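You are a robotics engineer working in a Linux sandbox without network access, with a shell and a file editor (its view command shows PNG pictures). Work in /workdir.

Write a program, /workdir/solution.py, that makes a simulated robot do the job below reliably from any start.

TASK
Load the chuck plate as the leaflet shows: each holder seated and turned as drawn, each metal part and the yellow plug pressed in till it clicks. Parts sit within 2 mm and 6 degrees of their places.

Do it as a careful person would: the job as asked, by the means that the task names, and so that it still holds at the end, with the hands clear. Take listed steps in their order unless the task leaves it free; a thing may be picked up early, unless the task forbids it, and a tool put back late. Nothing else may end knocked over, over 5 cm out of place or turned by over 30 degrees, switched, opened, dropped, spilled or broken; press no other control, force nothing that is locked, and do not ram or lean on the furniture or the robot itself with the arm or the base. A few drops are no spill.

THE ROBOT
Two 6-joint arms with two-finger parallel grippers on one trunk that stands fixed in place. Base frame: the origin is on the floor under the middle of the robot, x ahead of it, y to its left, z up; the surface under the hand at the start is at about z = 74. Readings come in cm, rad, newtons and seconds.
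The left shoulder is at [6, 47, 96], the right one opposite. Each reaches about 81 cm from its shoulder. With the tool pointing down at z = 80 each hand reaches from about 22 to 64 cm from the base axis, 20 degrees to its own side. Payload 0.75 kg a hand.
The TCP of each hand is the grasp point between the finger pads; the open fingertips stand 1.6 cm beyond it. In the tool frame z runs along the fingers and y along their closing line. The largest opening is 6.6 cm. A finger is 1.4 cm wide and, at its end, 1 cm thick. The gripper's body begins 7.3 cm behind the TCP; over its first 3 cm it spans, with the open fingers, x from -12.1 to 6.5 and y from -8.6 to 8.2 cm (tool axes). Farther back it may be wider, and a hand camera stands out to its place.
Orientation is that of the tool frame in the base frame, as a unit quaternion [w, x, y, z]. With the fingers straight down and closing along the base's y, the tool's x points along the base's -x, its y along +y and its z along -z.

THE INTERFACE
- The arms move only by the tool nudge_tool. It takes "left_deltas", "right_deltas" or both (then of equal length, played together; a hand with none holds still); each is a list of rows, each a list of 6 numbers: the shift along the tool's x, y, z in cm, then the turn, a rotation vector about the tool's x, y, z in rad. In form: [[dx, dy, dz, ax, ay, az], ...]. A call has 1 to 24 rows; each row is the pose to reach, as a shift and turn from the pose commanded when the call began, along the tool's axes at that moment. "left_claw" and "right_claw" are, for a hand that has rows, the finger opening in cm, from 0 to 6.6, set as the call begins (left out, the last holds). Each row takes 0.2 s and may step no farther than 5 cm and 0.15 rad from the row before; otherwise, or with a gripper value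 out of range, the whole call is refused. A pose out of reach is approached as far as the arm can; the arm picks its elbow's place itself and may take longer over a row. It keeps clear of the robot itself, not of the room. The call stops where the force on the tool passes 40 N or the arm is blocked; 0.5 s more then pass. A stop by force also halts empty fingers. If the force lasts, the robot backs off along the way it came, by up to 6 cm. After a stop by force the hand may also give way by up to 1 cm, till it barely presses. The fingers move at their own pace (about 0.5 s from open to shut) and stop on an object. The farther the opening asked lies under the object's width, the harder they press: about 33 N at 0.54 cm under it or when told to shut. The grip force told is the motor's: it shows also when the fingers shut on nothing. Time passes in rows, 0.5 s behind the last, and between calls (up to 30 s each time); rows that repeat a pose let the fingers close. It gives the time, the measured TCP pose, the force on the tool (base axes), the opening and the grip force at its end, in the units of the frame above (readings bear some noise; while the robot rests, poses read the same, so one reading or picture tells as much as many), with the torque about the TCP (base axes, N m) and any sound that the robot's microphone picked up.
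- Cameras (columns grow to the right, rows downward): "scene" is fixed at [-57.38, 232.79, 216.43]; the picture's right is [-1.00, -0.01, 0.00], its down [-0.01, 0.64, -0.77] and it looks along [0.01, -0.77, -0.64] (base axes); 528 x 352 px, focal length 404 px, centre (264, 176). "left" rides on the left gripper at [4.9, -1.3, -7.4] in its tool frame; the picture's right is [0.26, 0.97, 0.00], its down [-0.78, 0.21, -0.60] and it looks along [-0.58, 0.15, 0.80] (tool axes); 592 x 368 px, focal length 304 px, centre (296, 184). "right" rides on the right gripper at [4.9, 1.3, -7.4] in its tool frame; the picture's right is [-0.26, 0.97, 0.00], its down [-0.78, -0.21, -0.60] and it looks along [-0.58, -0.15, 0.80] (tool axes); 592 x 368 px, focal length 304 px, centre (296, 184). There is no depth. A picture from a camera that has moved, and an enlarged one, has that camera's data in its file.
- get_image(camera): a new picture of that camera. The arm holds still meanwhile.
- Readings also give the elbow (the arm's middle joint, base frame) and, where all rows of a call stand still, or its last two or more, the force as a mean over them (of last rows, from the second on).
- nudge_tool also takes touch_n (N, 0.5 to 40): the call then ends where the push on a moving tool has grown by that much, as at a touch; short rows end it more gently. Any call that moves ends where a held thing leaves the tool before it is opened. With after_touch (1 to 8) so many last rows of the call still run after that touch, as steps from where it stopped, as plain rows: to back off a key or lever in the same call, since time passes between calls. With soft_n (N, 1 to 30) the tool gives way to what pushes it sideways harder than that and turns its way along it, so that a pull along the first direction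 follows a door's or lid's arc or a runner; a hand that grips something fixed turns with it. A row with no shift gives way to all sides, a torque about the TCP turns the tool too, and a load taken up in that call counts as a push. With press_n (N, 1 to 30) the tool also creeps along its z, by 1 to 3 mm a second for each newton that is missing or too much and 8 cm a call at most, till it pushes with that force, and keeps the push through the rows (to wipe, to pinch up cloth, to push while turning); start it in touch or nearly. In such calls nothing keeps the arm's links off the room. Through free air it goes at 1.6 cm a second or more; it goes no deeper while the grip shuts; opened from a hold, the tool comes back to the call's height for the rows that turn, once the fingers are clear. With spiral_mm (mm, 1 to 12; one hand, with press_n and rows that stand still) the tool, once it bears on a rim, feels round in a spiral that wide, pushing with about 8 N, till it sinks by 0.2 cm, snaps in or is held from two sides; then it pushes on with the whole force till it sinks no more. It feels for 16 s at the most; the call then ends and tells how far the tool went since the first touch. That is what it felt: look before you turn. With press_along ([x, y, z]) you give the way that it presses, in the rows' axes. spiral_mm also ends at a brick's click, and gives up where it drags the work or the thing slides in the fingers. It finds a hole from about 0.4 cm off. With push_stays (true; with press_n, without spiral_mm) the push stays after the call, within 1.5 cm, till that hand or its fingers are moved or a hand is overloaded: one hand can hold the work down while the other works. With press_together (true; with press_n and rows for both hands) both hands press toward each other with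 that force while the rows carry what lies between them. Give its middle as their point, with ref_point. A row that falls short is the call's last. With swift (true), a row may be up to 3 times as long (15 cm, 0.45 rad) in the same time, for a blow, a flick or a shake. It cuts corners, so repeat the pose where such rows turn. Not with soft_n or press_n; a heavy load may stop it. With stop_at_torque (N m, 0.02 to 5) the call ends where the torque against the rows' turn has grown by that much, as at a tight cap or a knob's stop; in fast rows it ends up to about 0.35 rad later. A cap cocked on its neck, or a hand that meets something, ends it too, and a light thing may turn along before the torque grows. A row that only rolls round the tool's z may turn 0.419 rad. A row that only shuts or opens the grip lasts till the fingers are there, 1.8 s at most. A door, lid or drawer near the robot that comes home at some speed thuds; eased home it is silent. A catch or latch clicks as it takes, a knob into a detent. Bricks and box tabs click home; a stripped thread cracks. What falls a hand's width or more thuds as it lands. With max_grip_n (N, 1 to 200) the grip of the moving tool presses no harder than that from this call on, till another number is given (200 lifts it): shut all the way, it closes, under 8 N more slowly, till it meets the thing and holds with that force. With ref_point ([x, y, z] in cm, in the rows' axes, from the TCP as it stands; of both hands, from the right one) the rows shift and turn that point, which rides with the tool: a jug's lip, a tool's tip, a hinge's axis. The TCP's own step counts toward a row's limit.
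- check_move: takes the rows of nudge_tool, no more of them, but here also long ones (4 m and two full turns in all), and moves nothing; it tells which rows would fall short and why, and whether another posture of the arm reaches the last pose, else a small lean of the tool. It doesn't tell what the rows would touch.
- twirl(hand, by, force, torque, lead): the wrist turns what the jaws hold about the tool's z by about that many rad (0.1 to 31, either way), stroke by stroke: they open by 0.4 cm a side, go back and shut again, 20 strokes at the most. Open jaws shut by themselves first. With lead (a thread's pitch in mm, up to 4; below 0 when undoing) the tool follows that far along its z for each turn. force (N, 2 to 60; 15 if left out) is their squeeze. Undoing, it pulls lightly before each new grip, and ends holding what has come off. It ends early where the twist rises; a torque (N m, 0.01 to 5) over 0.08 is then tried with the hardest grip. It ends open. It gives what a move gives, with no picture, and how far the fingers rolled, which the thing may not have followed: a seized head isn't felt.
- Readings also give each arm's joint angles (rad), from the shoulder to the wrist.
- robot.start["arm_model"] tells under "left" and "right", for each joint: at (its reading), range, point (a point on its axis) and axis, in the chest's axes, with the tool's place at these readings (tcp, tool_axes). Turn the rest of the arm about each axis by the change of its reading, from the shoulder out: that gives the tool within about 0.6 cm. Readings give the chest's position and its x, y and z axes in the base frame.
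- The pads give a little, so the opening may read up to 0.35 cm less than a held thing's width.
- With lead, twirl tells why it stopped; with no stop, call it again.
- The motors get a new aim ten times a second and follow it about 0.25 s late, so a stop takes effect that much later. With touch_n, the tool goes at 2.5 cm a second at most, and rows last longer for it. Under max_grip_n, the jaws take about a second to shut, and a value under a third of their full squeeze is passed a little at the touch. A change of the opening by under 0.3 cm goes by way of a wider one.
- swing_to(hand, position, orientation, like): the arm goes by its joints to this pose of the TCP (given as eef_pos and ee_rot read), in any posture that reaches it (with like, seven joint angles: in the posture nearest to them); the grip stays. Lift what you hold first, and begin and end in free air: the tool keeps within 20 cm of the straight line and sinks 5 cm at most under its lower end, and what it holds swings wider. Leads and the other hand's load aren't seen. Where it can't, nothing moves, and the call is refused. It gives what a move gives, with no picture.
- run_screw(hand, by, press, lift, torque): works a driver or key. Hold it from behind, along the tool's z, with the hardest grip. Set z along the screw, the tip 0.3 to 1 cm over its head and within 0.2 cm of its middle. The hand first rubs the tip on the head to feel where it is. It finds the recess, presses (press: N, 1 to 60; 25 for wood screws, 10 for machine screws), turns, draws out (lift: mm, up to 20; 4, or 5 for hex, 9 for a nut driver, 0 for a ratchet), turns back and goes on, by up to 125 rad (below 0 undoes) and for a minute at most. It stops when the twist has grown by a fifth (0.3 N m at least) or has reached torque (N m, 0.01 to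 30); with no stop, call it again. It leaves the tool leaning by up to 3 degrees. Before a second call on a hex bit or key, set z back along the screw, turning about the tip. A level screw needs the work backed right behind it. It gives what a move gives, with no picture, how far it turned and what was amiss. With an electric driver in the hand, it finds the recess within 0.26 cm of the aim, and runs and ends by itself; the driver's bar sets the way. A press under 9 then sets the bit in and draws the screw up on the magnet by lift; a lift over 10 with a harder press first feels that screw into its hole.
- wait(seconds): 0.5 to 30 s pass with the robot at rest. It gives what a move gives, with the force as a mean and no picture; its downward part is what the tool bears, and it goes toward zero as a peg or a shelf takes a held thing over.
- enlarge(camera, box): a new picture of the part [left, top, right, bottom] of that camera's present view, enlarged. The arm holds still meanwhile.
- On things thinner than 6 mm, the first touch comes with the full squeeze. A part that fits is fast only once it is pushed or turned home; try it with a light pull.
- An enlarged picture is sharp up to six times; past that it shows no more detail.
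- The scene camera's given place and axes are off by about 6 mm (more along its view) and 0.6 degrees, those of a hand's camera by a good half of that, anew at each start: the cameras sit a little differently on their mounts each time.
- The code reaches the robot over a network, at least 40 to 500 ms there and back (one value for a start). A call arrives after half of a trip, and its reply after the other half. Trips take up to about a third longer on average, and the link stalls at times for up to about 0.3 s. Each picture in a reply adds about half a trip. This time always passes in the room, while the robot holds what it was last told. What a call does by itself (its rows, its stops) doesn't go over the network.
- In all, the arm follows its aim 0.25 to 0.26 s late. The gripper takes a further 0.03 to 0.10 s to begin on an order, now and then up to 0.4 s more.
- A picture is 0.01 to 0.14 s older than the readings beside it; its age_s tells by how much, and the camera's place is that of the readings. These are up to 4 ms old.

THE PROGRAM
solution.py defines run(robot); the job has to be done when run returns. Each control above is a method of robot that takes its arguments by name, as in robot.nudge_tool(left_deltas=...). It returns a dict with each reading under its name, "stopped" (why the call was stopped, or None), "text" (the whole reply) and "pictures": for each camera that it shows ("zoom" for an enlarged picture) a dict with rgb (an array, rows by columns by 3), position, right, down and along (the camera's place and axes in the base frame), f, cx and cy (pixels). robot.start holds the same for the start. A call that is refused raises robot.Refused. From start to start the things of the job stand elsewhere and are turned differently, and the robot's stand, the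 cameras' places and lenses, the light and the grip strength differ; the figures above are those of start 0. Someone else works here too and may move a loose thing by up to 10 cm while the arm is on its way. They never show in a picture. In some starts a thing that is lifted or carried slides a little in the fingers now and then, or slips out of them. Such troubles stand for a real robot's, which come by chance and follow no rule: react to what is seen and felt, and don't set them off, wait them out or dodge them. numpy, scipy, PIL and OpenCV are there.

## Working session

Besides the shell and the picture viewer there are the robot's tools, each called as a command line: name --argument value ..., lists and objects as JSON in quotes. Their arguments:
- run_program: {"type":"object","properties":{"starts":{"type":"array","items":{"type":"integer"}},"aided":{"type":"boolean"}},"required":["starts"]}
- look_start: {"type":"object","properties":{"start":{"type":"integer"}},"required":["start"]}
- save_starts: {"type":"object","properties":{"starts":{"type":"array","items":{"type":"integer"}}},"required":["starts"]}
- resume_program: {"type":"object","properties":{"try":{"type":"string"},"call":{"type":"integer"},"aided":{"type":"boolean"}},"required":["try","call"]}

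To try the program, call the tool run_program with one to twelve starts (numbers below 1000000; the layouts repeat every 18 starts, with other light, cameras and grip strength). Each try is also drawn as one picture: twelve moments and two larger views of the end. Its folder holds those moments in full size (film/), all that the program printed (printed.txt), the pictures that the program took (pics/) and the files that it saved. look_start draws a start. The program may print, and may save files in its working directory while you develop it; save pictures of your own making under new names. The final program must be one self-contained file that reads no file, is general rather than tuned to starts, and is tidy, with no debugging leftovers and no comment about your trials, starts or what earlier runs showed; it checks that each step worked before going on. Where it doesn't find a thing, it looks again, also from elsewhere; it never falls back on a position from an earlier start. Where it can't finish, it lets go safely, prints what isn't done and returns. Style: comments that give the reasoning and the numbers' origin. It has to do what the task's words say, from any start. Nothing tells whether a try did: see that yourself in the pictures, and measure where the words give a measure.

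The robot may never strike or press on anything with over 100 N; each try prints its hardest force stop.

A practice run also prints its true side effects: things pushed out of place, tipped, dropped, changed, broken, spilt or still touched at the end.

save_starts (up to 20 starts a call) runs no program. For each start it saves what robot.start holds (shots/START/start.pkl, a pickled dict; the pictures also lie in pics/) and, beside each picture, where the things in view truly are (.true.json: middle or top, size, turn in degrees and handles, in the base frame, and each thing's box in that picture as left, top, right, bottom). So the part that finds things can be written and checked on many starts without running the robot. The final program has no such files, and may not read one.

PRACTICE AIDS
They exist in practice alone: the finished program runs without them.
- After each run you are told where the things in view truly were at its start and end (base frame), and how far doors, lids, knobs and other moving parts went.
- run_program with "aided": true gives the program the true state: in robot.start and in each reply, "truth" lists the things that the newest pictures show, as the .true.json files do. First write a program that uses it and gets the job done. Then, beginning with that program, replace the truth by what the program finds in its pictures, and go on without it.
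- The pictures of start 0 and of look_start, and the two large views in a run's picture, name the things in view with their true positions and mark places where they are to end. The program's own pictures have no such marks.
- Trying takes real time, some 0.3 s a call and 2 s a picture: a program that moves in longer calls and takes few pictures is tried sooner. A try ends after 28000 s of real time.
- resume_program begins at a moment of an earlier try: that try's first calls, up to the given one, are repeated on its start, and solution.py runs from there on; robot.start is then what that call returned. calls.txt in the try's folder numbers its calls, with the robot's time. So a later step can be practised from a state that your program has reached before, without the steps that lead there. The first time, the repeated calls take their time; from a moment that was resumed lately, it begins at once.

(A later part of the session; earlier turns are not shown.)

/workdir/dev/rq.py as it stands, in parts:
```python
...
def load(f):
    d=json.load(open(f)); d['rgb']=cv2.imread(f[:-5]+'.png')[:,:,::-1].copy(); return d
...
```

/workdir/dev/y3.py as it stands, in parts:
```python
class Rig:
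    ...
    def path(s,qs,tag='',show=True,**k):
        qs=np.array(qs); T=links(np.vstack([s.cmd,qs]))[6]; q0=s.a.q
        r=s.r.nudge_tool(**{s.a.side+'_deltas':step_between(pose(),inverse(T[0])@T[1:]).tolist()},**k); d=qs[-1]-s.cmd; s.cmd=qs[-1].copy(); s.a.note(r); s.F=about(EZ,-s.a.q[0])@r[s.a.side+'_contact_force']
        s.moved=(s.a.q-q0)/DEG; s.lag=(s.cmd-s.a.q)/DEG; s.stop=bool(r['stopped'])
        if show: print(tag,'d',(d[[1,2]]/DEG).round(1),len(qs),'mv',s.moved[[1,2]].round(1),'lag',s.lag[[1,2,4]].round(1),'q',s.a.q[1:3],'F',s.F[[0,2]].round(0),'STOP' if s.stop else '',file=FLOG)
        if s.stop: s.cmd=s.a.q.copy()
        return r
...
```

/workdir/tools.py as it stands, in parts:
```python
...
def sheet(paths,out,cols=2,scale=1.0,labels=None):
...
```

run_program --starts '[157,158,159,160,161,162]'

```text
start 157: the program ran to its end; ended at 635 s after 265 calls; force stops 0; side effects: none; picture: runs/053_start157/film.png
truly, at the start (base frame, cm): sprung holder middle [49.5, 20.8, 79.0], turned -47.0 degrees; sprung holder middle [44.6, 2.0, 78.9], turned -180.0 degrees; sprung holder middle [59.4, -9.8, 79.0], turned 73.0 degrees; slit block middle [53.5, -25.7, 80.1], turned -157.0 degrees; brass comb middle [38.0, -31.6, 78.3], turned -103.0 degrees; dovetail punch middle [28.0, -40.5, 78.8], turned -149.0 degrees; blanking plug middle [52.9, -41.3, 77.0], turned 10.0 degrees; chuck plate middle [35.7, -10.0, 77.9], turned -90.0 degrees; chuck kit board middle [42.0, -12.0, 76.9], turned -90.0 degrees; chuck plate leaflet middle [74.9, -23.2, 87.3], turned -91.0 degrees
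truly, at the end (base frame, cm): sprung holder middle [36.5, 3.5, 80.8], turned 0.0 degrees; sprung holder middle [36.5, -5.5, 80.8], turned -89.0 degrees; sprung holder middle [36.5, -23.5, 80.8], turned -180.0 degrees; slit block middle [36.5, 3.5, 88.5], turned 180.0 degrees; brass comb middle [36.5, -5.5, 86.7], turned -89.0 degrees; dovetail punch middle [36.5, -23.5, 87.2], turned -180.0 degrees; blanking plug middle [36.5, -14.5, 80.4], turned -107.0 degrees; blue parts case middle [34.0, -61.0, 74.8], turned -8.0 degrees; red parts case middle [48.0, -60.5, 74.8], turned 7.0 degrees; brown mailer left inner wall middle [38.1, -72.6, 74.1], turned to 0.0 degrees (shut 90.0, open 0.0)
truly, parts that move: brown mailer left inner wall turns from 90 (shut) to 0 (open) degrees: 0 at the start, 0 to 0 on the way, 0 at the end; brown mailer left wall top turns from 90 (shut) to 0 (open) degrees: 0 at the start, 0 to 0 on the way, 0 at the end; brown mailer left back ear turns from 90 (shut) to 0 (open) degrees: 0 at the start, 0 to 0 on the way, 0 at the end; brown mailer left outer wall turns from 90 (shut) to 0 (open) degrees: -0 at the start, -0 to -0 on the way, -0 at the end; brown mailer left front ear turns from 90 (shut) to 0 (open) degrees: -0 at the start, -0 to -0 on the way, -0 at the end; brown mailer back wall turns from 90 (shut) to 0 (open) degrees: -0 at the start, -0 to -0 on the way, -0 at the end; brown mailer lid turns from 90 (shut) to 0 (open) degrees: -0 at the start, -0 to -0 on the way, -0 at the end; brown mailer left lid wing turns from 90 (shut) to 0 (open) degrees: 0 at the start, 0 to 0 on the way, 0 at the end
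The chuck plate is loaded.

start 158: the program ran to its end; ended at 998 s after 379 calls; force stops 0; side effects: none; picture: runs/053_start158/film.png
truly, at the start (base frame, cm): sprung holder middle [57.9, 24.4, 79.0], turned 81.0 degrees; sprung holder middle [63.0, 7.4, 76.8], turned 96.0 degrees; sprung holder middle [51.4, -9.8, 80.0], turned -75.0 degrees; slit block middle [50.3, -32.9, 80.1], turned -97.0 degrees; brass comb middle [62.1, -12.0, 75.3], turned 26.0 degrees; dovetail punch middle [51.3, -25.5, 78.8], turned -152.0 degrees; blanking plug middle [58.1, -28.9, 76.0], turned -74.0 degrees; chuck plate middle [35.7, -5.0, 77.9], turned -90.0 degrees; chuck kit board middle [42.0, -7.0, 76.9], turned -90.0 degrees
truly, at the end (base frame, cm): sprung holder middle [36.5, 8.6, 80.8], turned 0.0 degrees; sprung holder middle [36.5, -0.4, 80.8], turned 90.0 degrees; sprung holder middle [36.5, -18.5, 80.8], turned 0.0 degrees; slit block middle [36.5, 8.6, 88.5], turned 0.0 degrees; brass comb middle [36.5, -0.4, 86.7], turned 90.0 degrees; dovetail punch middle [36.5, -18.5, 87.2], turned 180.0 degrees; blanking plug middle [36.5, -9.5, 80.4], turned 55.0 degrees; blue parts case middle [34.0, -56.0, 74.8], turned -8.0 degrees; red parts case middle [48.0, -55.5, 74.8], turned 7.0 degrees; brown mailer left inner wall middle [38.1, -67.6, 74.1], turned to 0.0 degrees (shut 90.0, open 0.0); brown mailer left wall top middle [38.1, -70.7, 74.1], turned to 0.0 degrees (shut 90.0, open 0.0); brown mailer left outer wall middle [38.1, -74.0, 74.1], turned to -0.0 degrees (shut 90.0, open 0.0); brown mailer left front ear middle [30.1, -75.0, 74.1], turned to -0.0 degrees (shut 90.0, open 0.0)
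truly, parts that move: brown mailer left inner wall turns from 90 (shut) to 0 (open) degrees: 0 at the start, 0 to 0 on the way, 0 at the end; brown mailer left wall top turns from 90 (shut) to 0 (open) degrees: 0 at the start, 0 to 0 on the way, 0 at the end; brown mailer left outer wall turns from 90 (shut) to 0 (open) degrees: -0 at the start, -0 to -0 on the way, -0 at the end; brown mailer left front ear turns from 90 (shut) to 0 (open) degrees: -0 at the start, -0 to -0 on the way, -0 at the end; brown mailer left back ear turns from 90 (shut) to 0 (open) degrees: 0 at the start, 0 to 0 on the way, 0 at the end; brown mailer left lid wing turns from 90 (shut) to 0 (open) degrees: 0 at the start, 0 to 0 on the way, 0 at the end; brown mailer back wall turns from 90 (shut) to 0 (open) degrees: -0 at the start, -0 to -0 on the way, -0 at the end
The chuck plate is loaded.

start 159: the program ran to its end; ended at 614 s after 291 calls; force stops 0; side effects: none; picture: runs/053_start159/film.png
truly, at the start (base frame, cm): sprung holder middle [53.1, 32.1, 79.0], turned 90.0 degrees; sprung holder middle [58.5, -1.7, 79.0], turned 148.0 degrees; sprung holder middle [35.5, -22.9, 80.0], turned -78.0 degrees; slit block middle [32.1, -35.0, 79.1], turned 8.0 degrees; brass comb middle [44.7, -29.3, 78.3], turned -145.0 degrees; dovetail punch middle [46.7, -14.1, 78.8], turned 5.0 degrees; blanking plug middle [44.3, -22.1, 77.0], turned 100.0 degrees; chuck plate middle [35.7, 0.0, 77.9], turned -90.0 degrees; chuck kit board middle [42.0, -2.0, 76.9], turned -90.0 degrees; blue parts case middle [34.0, -51.0, 74.8], turned -8.0 degrees; red parts case middle [48.0, -50.5, 74.8], turned 7.0 degrees
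truly, at the end (base frame, cm): sprung holder middle [36.5, 13.5, 80.8], turned 0.0 degrees; sprung holder middle [36.5, 4.4, 80.8], turned 90.0 degrees; sprung holder middle [36.5, -13.5, 80.8], turned 0.0 degrees; slit block middle [36.5, 13.5, 88.5], turned 0.0 degrees; brass comb middle [36.5, 4.4, 86.7], turned 90.0 degrees; dovetail punch middle [36.5, -13.5, 87.2], turned 180.0 degrees; blanking plug middle [36.5, -4.5, 80.4], turned 19.0 degrees; blue parts case middle [34.0, -51.0, 74.8], turned -8.0 degrees; red parts case middle [48.0, -50.5, 74.8], turned 7.0 degrees; brown mailer left inner wall middle [38.1, -62.6, 74.1], turned to 0.0 degrees (shut 90.0, open 0.0); brown mailer left wall top middle [38.1, -65.8, 74.1], turned to 0.0 degrees (shut 90.0, open 0.0); brown mailer left outer wall middle [38.1, -69.0, 74.1], turned to -0.0 degrees (shut 90.0, open 0.0); brown mailer left front ear middle [30.1, -70.0, 74.1], turned to -0.0 degrees (shut 90.0, open 0.0); brown mailer left back ear middle [46.1, -70.0, 74.1], turned to 0.0 degrees (shut 90.0, open 0.0)
truly, parts that move: brown mailer left inner wall turns from 90 (shut) to 0 (open) degrees: 0 at the start, 0 to 0 on the way, 0 at the end; brown mailer left wall top turns from 90 (shut) to 0 (open) degrees: 0 at the start, 0 to 0 on the way, 0 at the end; brown mailer left outer wall turns from 90 (shut) to 0 (open) degrees: -0 at the start, -0 to -0 on the way, -0 at the end; brown mailer left back ear turns from 90 (shut) to 0 (open) degrees: 0 at the start, 0 to 0 on the way, 0 at the end; brown mailer left front ear turns from 90 (shut) to 0 (open) degrees: -0 at the start, -0 to -0 on the way, -0 at the end; brown mailer left lid wing turns from 90 (shut) to 0 (open) degrees: 0 at the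 start, 0 to 0 on the way, 0 at the end; brown mailer back wall turns from 90 (shut) to 0 (open) degrees: -0 at the start, -0 to -0 on the way, -0 at the end; brown mailer lid turns from 90 (shut) to 0 (open) degrees: -0 at the start, -0 to -0 on the way, -0 at the end
The chuck plate is loaded.

start 160: the program ran to its end; ended at 1033 s after 446 calls; force stops 0; side effects: none; picture: runs/053_start160/film.png
truly, at the start (base frame, cm): sprung holder middle [63.9, 4.4, 76.8], turned 88.0 degrees; sprung holder middle [64.3, -4.6, 76.5], turned 135.0 degrees; sprung holder middle [53.0, 20.3, 79.0], turned -12.0 degrees; slit block middle [50.4, -38.6, 80.1], turned 93.0 degrees; brass comb middle [61.6, -14.8, 75.3], turned -35.0 degrees; dovetail punch middle [43.5, -36.5, 78.8], turned -126.0 degrees; blanking plug middle [48.1, -20.8, 77.0], turned -102.0 degrees; chuck plate middle [35.7, -10.0, 77.9], turned -90.0 degrees; chuck kit board middle [42.0, -12.0, 76.9], turned -90.0 degrees
truly, at the end (base frame, cm): sprung holder middle [36.5, -5.5, 80.8], turned -90.0 degrees; sprung holder middle [36.5, -23.5, 80.8], turned -180.0 degrees; sprung holder middle [36.5, 3.5, 80.8], turned 0.0 degrees; slit block middle [36.5, 3.5, 88.5], turned 0.0 degrees; brass comb middle [36.5, -5.5, 86.7], turned 91.0 degrees; dovetail punch middle [36.5, -23.5, 87.2], turned 0.0 degrees; blanking plug middle [36.5, -14.5, 80.4], turned 126.0 degrees; blue parts case middle [34.0, -61.0, 74.8], turned -8.0 degrees; red parts case middle [48.0, -60.5, 74.8], turned 7.0 degrees; brown mailer left inner wall middle [38.1, -72.6, 74.1], turned to 0.0 degrees (shut 90.0, open 0.0); brown mailer left wall top middle [38.1, -75.8, 74.1], turned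 to 0.0 degrees (shut 90.0, open 0.0)
truly, parts that move: brown mailer left inner wall turns from 90 (shut) to 0 (open) degrees: 0 at the start, 0 to 0 on the way, 0 at the end; brown mailer left outer wall turns from 90 (shut) to 0 (open) degrees: -0 at the start, -0 to -0 on the way, -0 at the end; brown mailer left back ear turns from 90 (shut) to 0 (open) degrees: 0 at the start, 0 to 0 on the way, 0 at the end; brown mailer left wall top turns from 90 (shut) to 0 (open) degrees: 0 at the start, 0 to 0 on the way, 0 at the end
things have moved near the brass comb
the brass comb is not where it was
The chuck plate is loaded.

start 161: the program ran to its end; ended at 652 s after 301 calls; force stops 0; side effects: none; picture: runs/053_start161/film.png
truly, at the start (base frame, cm): sprung holder middle [51.0, 26.9, 79.0], turned 118.0 degrees; sprung holder middle [45.7, 1.2, 77.8], turned -15.0 degrees; sprung holder middle [59.1, 17.2, 79.0], turned -75.0 degrees; slit block middle [56.7, -31.9, 80.1], turned -87.0 degrees; brass comb middle [45.6, -13.4, 78.3], turned -123.0 degrees; dovetail punch middle [28.5, -36.0, 78.8], turned -106.0 degrees; blanking plug middle [56.7, -16.5, 77.0], turned 22.0 degrees; chuck plate middle [35.7, -5.0, 77.9], turned -90.0 degrees; chuck kit board middle [42.0, -7.0, 76.9], turned -90.0 degrees
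truly, at the end (base frame, cm): sprung holder middle [36.5, 8.5, 80.8], turned -180.0 degrees; sprung holder middle [36.5, -18.5, 80.8], turned -180.0 degrees; sprung holder middle [36.5, -0.5, 80.8], turned -90.0 degrees; slit block middle [36.5, 8.5, 88.5], turned 0.0 degrees; brass comb middle [36.5, -0.5, 86.7], turned -90.0 degrees; dovetail punch middle [36.5, -18.5, 87.2], turned -180.0 degrees; blanking plug middle [36.5, -9.5, 80.4], turned -101.0 degrees; blue parts case middle [34.0, -56.0, 74.8], turned -8.0 degrees; red parts case middle [48.0, -55.5, 74.8], turned 7.0 degrees; brown mailer left inner wall middle [38.1, -67.6, 74.1], turned to 0.0 degrees (shut 90.0, open 0.0); brown mailer left wall top middle [38.1, -70.8, 74.1], turned to 0.0 degrees (shut 90.0, open 0.0); brown mailer left outer wall middle [38.1, -74.0, 74.1], turned to -0.0 degrees (shut 90.0, open 0.0); brown mailer left front ear middle [30.1, -75.0, 74.1], turned to -0.0 degrees (shut 90.0, open 0.0)
truly, parts that move: brown mailer left inner wall turns from 90 (shut) to 0 (open) degrees: 0 at the start, 0 to 0 on the way, 0 at the end; brown mailer left wall top turns from 90 (shut) to 0 (open) degrees: 0 at the start, 0 to 0 on the way, 0 at the end; brown mailer left outer wall turns from 90 (shut) to 0 (open) degrees: -0 at the start, -0 to -0 on the way, -0 at the end; brown mailer left front ear turns from 90 (shut) to 0 (open) degrees: -0 at the start, -0 to -0 on the way, -0 at the end; brown mailer left lid wing turns from 90 (shut) to 0 (open) degrees: 0 at the start, 0 to 0 on the way, 0 at the end; brown mailer left back ear turns from 90 (shut) to 0 (open) degrees: 0 at the start, 0 to 0 on the way, 0 at the end
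The chuck plate is loaded.

start 162: the program ran to its end; ended at 1060 s after 444 calls; force stops 1, the hardest at 50 N; side effects: none; picture: runs/053_start162/film.png
truly, at the start (base frame, cm): sprung holder middle [40.0, 29.3, 77.5], turned 168.0 degrees; sprung holder middle [57.7, 29.9, 79.0], turned -93.0 degrees; sprung holder middle [63.8, 16.4, 76.5], turned -180.0 degrees; slit block middle [51.3, 1.2, 80.1], turned -91.0 degrees; brass comb middle [61.3, -20.7, 77.3], turned -55.0 degrees; dovetail punch middle [41.0, -19.0, 78.8], turned 114.0 degrees; blanking plug middle [46.7, -3.9, 77.0], turned 134.0 degrees; chuck plate middle [35.7, 5.0, 77.9], turned -90.0 degrees; chuck kit board middle [42.0, 3.0, 76.9], turned -90.0 degrees
truly, at the end (base frame, cm): sprung holder middle [36.5, 9.5, 80.8], turned -90.0 degrees; sprung holder middle [36.5, 18.5, 80.8], turned 180.0 degrees; sprung holder middle [36.5, -8.5, 80.8], turned -180.0 degrees; slit block middle [36.5, 18.5, 88.5], turned 0.0 degrees; brass comb middle [36.5, 9.5, 86.7], turned 90.0 degrees; dovetail punch middle [36.5, -8.5, 87.2], turned 0.0 degrees; blanking plug middle [36.5, 0.5, 80.4], turned 156.0 degrees; blue parts case middle [34.0, -46.0, 74.8], turned -8.0 degrees; brown mailer left inner wall middle [38.1, -57.6, 74.1], turned to 0.0 degrees (shut 90.0, open 0.0); red parts case middle [48.0, -45.5, 74.8], turned 7.0 degrees; brown mailer left wall top middle [38.1, -60.7, 74.1], turned to 0.0 degrees (shut 90.0, open 0.0); brown mailer left outer wall middle [38.1, -64.0, 74.1], turned to -0.0 degrees (shut 90.0, open 0.0); brown mailer left front ear middle [30.1, -65.0, 74.1], turned to -0.0 degrees (shut 90.0, open 0.0); brown mailer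 left back ear middle [46.1, -64.9, 74.1], turned to 0.0 degrees (shut 90.0, open 0.0); brown mailer front wall middle [30.0, -76.0, 74.1], turned to -0.0 degrees (shut 90.0, open 0.0); brown mailer left lid wing middle [54.3, -65.9, 74.1], turned to 0.0 degrees (shut 90.0, open 0.0)
truly, parts that move: brown mailer left inner wall turns from 90 (shut) to 0 (open) degrees: 0 at the start, 0 to 0 on the way, 0 at the end; brown mailer left outer wall turns from 90 (shut) to 0 (open) degrees: -0 at the start, -0 to -0 on the way, -0 at the end; brown mailer left wall top turns from 90 (shut) to 0 (open) degrees: 0 at the start, 0 to 0 on the way, 0 at the end; brown mailer left front ear turns from 90 (shut) to 0 (open) degrees: -0 at the start, -0 to -0 on the way, -0 at the end; brown mailer left back ear turns from 90 (shut) to 0 (open) degrees: 0 at the start, 0 to 0 on the way, 0 at the end; brown mailer front wall turns from 90 (shut) to 0 (open) degrees: -0 at the start, -0 to -0 on the way, -0 at the end; brown mailer tuck flap turns from 90 (shut) to 0 (open) degrees: -0 at the start, -0 to -0 on the way, -0 at the end; brown mailer lid turns from 90 (shut) to 0 (open) degrees: -0 at the start, -0 to -0 on the way, -0 at the end
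the holder is not where it was
the holder has slid in the fingers
the holder has slid in the fingers
The chuck plate is loaded.
```

```bash
cd /workdir; grep -n -i "stop" runs/053_start162/calls.txt | head; sed -n 1,3p runs/053_start162/calls.txt | cut -c1-300; cat dev/crop.py; ls runs/053_start162/pics | tail -8
```

```text
1 4.6 s nudge_tool
2 8.6 s nudge_tool
3 12.6 s nudge_tool
# crops round a base-frame point in all pictures of a run that hold it: crop.py RUN x y z half [from to]
import sys,glob,json,cv2,numpy as np
sys.path.insert(0,'/workdir'); from tools import sheet
run=sys.argv[1]; P=np.array(list(map(float,sys.argv[2:5]))); half=float(sys.argv[5]); lo,hi=(map(int,sys.argv[6:8]) if len(sys.argv)>6 else (0,9999)); ims=[];names=[]
for f in sorted(glob.glob(run+'/pics/*.json')):
    n=f.split('/')[-1][:-5]
    if 'scene' in n or 'zoom' in n or not lo<=int(n[:3])<=hi: continue
    d=json.load(open(f)); v=P-d['position']; c=np.array([v@d['right'],v@d['down'],v@d['along']])
    if c[2]<5: continue
    u,w=d['f']*c[0]/c[2]+d['cx'],d['f']*c[1]/c[2]+d['cy']; r=d['f']*half/c[2]
    if not(0<u<592 and 0<w<368): continue
    im=cv2.imread(f[:-5]+'.png'); s=100/r; im=cv2.warpAffine(im,np.array([[s,0,100-s*u],[0,s,100-s*w]]),(200,200),flags=cv2.INTER_CUBIC)
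    if (im.max(2)<60).mean()<0.7: ims.append((255*(im/255)**0.8).astype(np.uint8)); names.append(n)
k=np.unique(np.linspace(0,len(ims)-1,45).round().astype(int)); sheet([ims[i] for i in k],'tmp/s.png',9,1,[names[i] for i in k])
478_right.json
478_right.png
482_right.json
482_right.png
487_left.json
487_left.png
490_right.json
490_right.png
```

```bash
cd /workdir && cat > dev/slitsheet.py <<'E'
# for each run, the late pictures that show the slit block's broad face best, upright
import sys,glob,json,cv2,re,numpy as np
sys.path.insert(0,'/workdir'); from tools import sheet
ims=[];names=[]
for spec in sys.argv[1:]:
    run,x,y=spec.split(','); P=np.array([float(x),float(y),88.5]); c=[]
    fs=[f for f in sorted(glob.glob(run+'/pics/*.json')) if 'scene' not in f]
    for f in fs[-9:]:
        d=json.load(open(f)); im=cv2.imread(f[:-5]+'.png'); v=P-d['position']; R=np.array([d['right'],d['down'],d['along']])
        pr=lambda p:(lambda q:np.array([d['f']*q[0]/q[2]+d['cx'],d['f']*q[1]/q[2]+d['cy']]))(R@(p-d['position']))
        if (R@v)[2]<5: continue
        s=-np.sign(v[0]); Q=[P+[1.3*s,a*s,b] for a,b in((-5,8),(5,8),(5,-8),(-5,-8))]
        src=np.float32([pr(q) for q in Q]); W=cv2.getPerspectiveTransform(src,np.float32([[0,0],[200,0],[200,320],[0,320]]))
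        w=cv2.warpPerspective(im,W,(200,320),flags=cv2.INTER_CUBIC); vis=(w[40:200,50:150].max(2)>45).mean()
        c.append((vis**3*cv2.contourArea(src),w,f.split('/')[-1][:-5]))
    for _,w,n in sorted(c,key=lambda t:-t[0])[:2]:
        ims.append((255*(w/255)**0.7).astype(np.uint8)); names.append(run.split('start')[-1]+' '+n)
sheet(ims,'tmp/s.png',8,1,names)
E
python dev/slitsheet.py runs/052_start151,36.5,8.5 runs/052_start152,36.5,8.5 runs/052_start153,36.5,13.5 runs/052_start154,41.5,3.5 runs/052_start155,36.5,8.5 runs/052_start156,36.5,8.5 runs/053_start157,36.5,3.5 runs/053_start158,36.5,8.5 runs/053_start159,36.5,13.5 runs/053_start160,36.5,3.5 runs/053_start161,36.5,8.5 runs/053_start162,36.5,18.5
```

```text
(no output)
```

View /workdir/tmp/s.png

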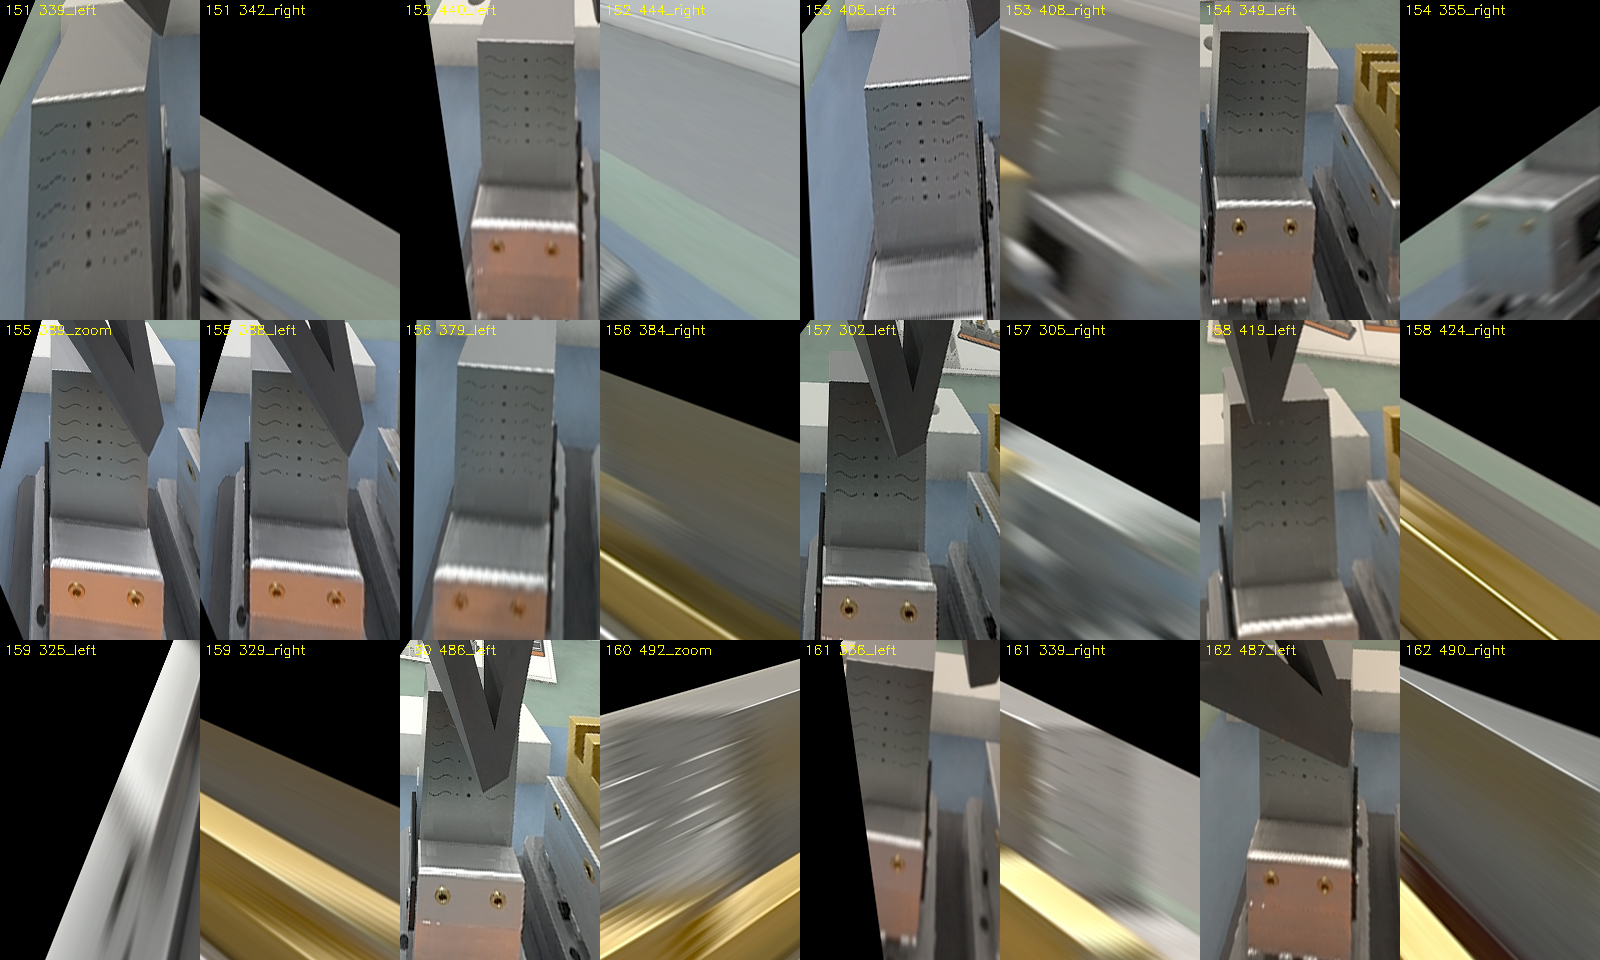

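View /workdir/runs/053_start162/film.png

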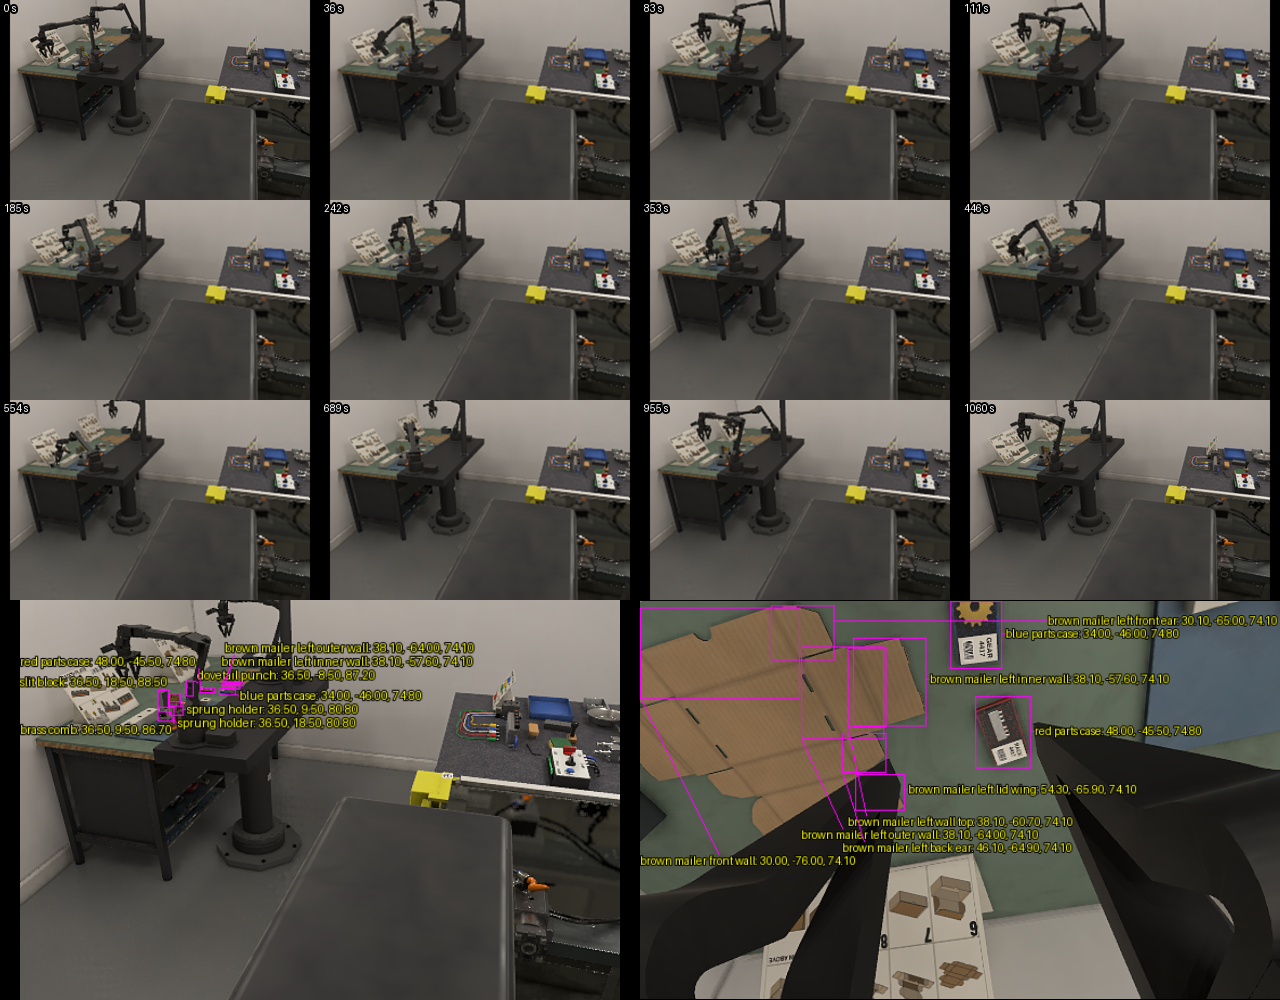

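```bash
cd /workdir && python dev/crop.py runs/053_start159 36.5 13.5 89 8 150 400 && cp tmp/s.png tmp/a.png; awk '{print $3,$4,$5,$6}' runs/053_start162/calls.txt | sort | uniq -c; cat runs/053_start162/printed.txt; ls runs/053_start162/pics/*.png | xargs -n1 basename | tr '\n' ' '
```

```text
      2 s enlarge  
    106 s get_image  
    336 s nudge_tool  
the holder is not where it was
the holder has slid in the fingers
the holder has slid in the fingers
The chuck plate is loaded.
000_left.png 000_right.png 000_scene.png 005_left.png 009_left.png 012_left.png 015_left.png 020_left.png 024_left.png 027_left.png 032_right.png 036_right.png 042_right.png 046_right.png 050_right.png 054_right.png 058_left.png 060_left.png 065_left.png 070_left.png 072_left.png 088_left.png 093_left.png 098_left.png 100_left.png 112_left.png 114_left.png 118_left.png 120_left.png 121_zoom.png 125_left.png 126_zoom.png 130_left.png 132_left.png 136_left.png 138_left.png 151_left.png 156_left.png 158_left.png 162_left.png 167_left.png 169_left.png 171_left.png 173_left.png 175_left.png 191_left.png 196_left.png 199_left.png 201_left.png 205_left.png 210_left.png 212_left.png 226_left.png 230_left.png 234_left.png 236_left.png 247_left.png 251_left.png 253_left.png 258_left.png 263_left.png 265_left.png 281_left.png 285_left.png 291_left.png 293_left.png 297_left.png 300_left.png 302_left.png 304_left.png 318_left.png 322_left.png 326_right.png 329_right.png 333_right.png 337_right.png 339_right.png 344_right.png 349_right.png 352_right.png 354_right.png 358_right.png 361_right.png 363_right.png 365_right.png 367_right.png 380_right.png 384_right.png 389_left.png 391_left.png 395_left.png 401_left.png 403_left.png 412_left.png 416_left.png 422_right.png 424_right.png 428_right.png 432_right.png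 434_right.png 442_right.png 446_right.png 451_right.png 453_right.png 460_right.png 463_right.png 465_right.png 478_right.png 482_right.png 487_left.png 490_right.png 
```

View /workdir/tmp/a.png

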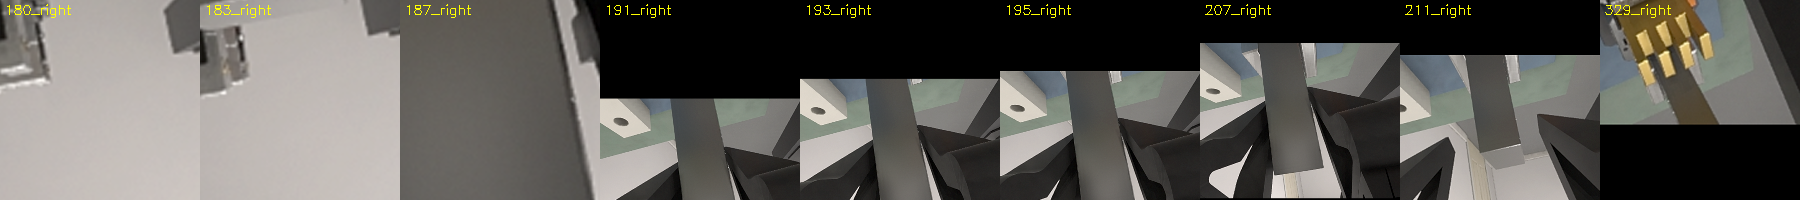

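```bash
cd /workdir && python - <<'E'
import cv2,numpy as np,glob
from tools import sheet
def load(f): im=cv2.imread(f); return cv2.rotate((255*(im/255.)**0.75).astype(np.uint8),cv2.ROTATE_180)
d='runs/053_start162/pics/'; ns='058 060 065 070 072 088 093 098 100 112 114 118 120 125 130 132 136 138 151 156'.split()
sheet([load(d+n+'_left.png') for n in ns],'tmp/b.png',5,0.62,ns)
E
python dev/crop.py runs/053_start159 32.1 -35 79.5 8 0 186 && cp tmp/s.png tmp/a.png; ls runs/053_start159/pics/*.png | xargs -n1 basename | tail -32 | tr '\n' ' '
```

```text
191_right.png 193_right.png 195_right.png 207_right.png 211_right.png 215_right.png 217_right.png 221_right.png 226_right.png 228_right.png 230_right.png 241_right.png 245_right.png 250_right.png 252_right.png 257_right.png 263_right.png 265_right.png 267_right.png 279_right.png 283_right.png 286_right.png 288_right.png 292_right.png 298_right.png 300_right.png 302_right.png 304_right.png 316_right.png 321_right.png 325_left.png 329_right.png 
```

View /workdir/tmp/a.png

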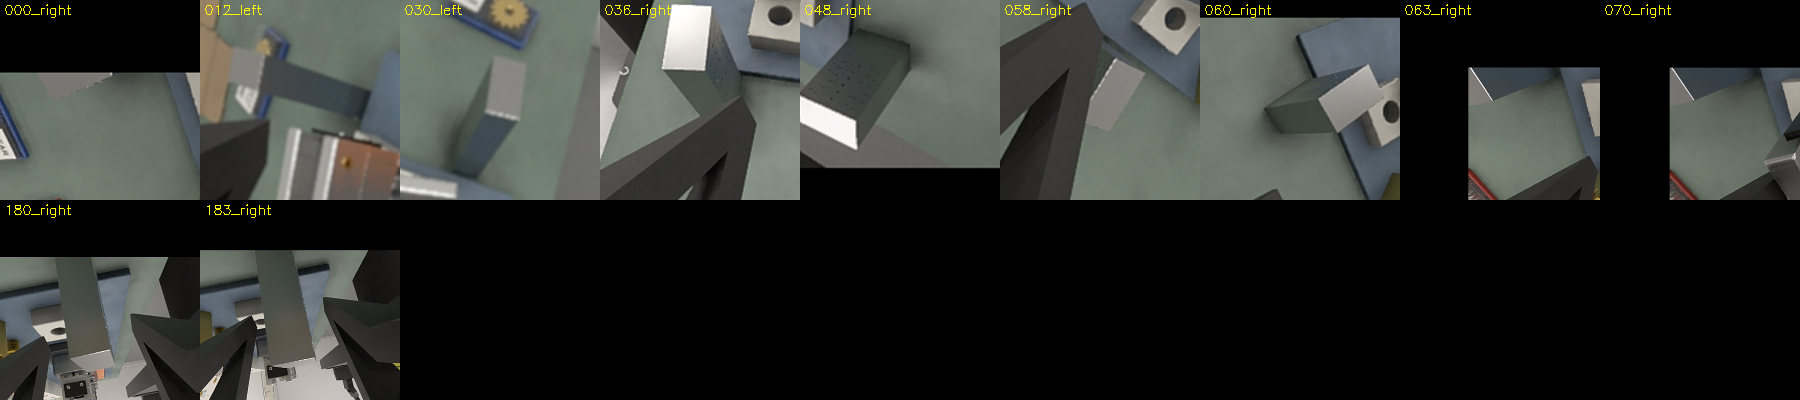

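View /workdir/tmp/b.png

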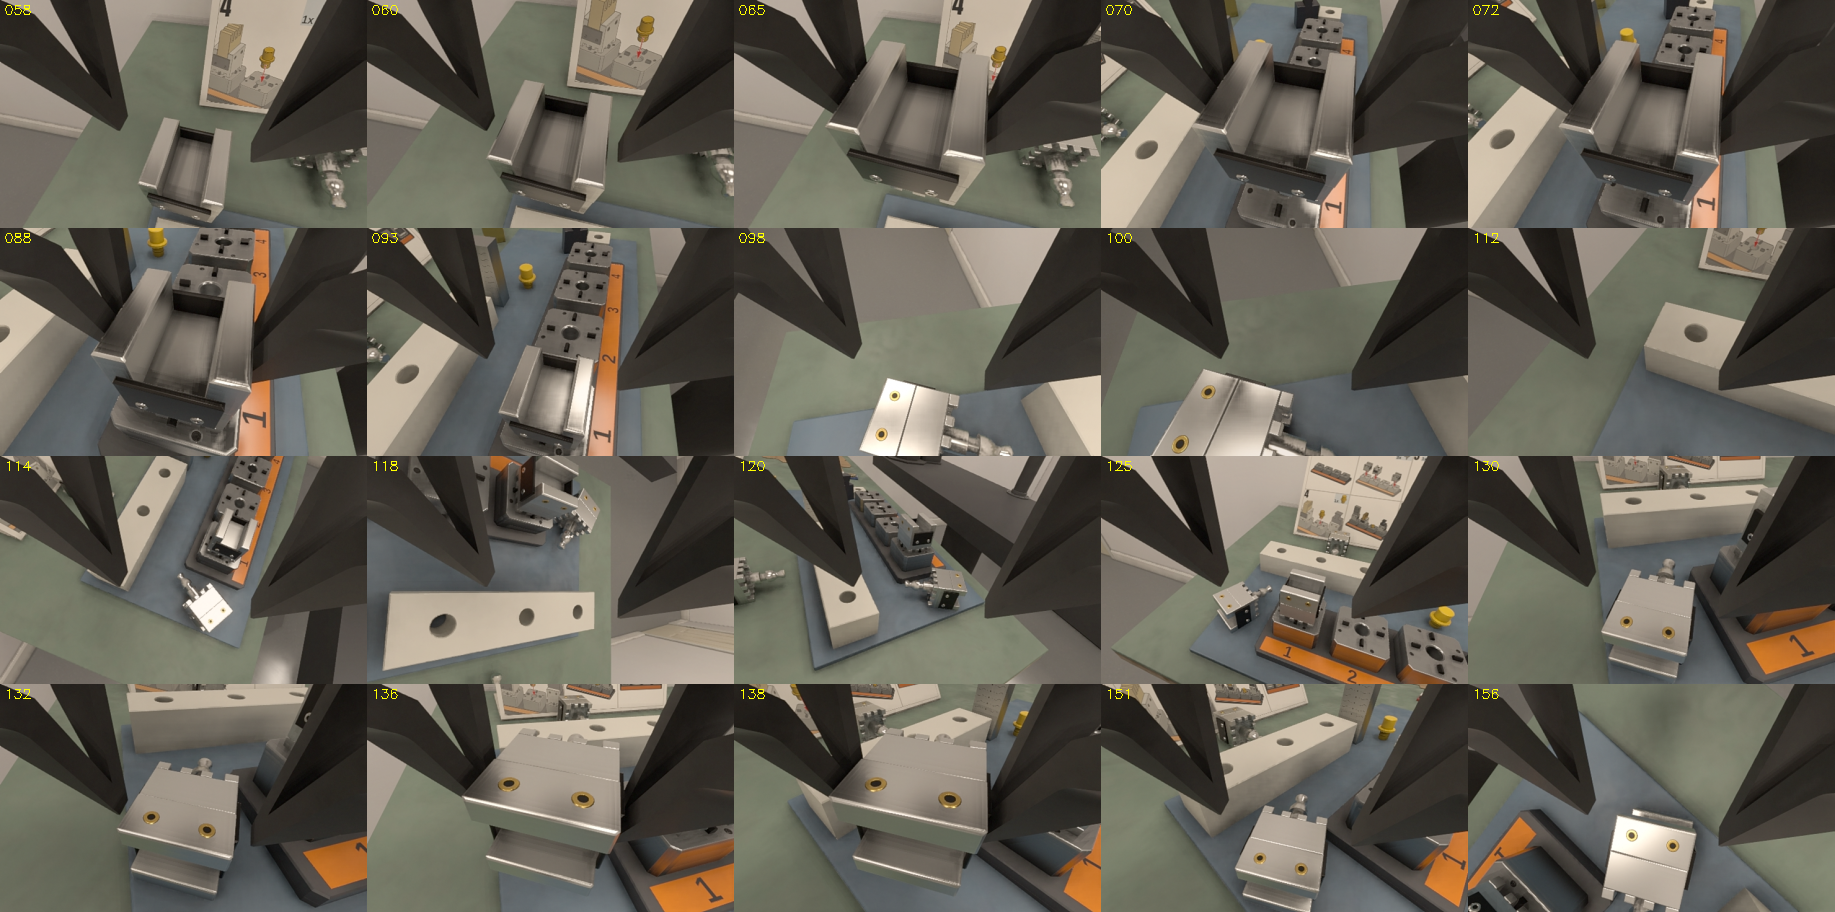

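```bash
cd /workdir && cmp solution.py tmp/final_C.py && sed -n 84,104p runs/053_start162/calls.txt | tr '\n' ';'
```

```text
84 275.8 s nudge_tool;85 277.0 s nudge_tool;86 278.5 s nudge_tool;87 281.9 s nudge_tool;88 282.1 s get_image;89 290.2 s nudge_tool;90 290.4 s get_image;91 296.7 s nudge_tool;92 300.2 s nudge_tool;93 300.6 s get_image;94 308.5 s nudge_tool;95 308.8 s get_image;96 309.1 s enlarge;97 316.6 s nudge_tool;98 320.8 s nudge_tool;99 321.1 s get_image;100 321.4 s enlarge;101 333.2 s nudge_tool;102 335.2 s nudge_tool;103 335.4 s get_image;104 339.0 s nudge_tool;
```

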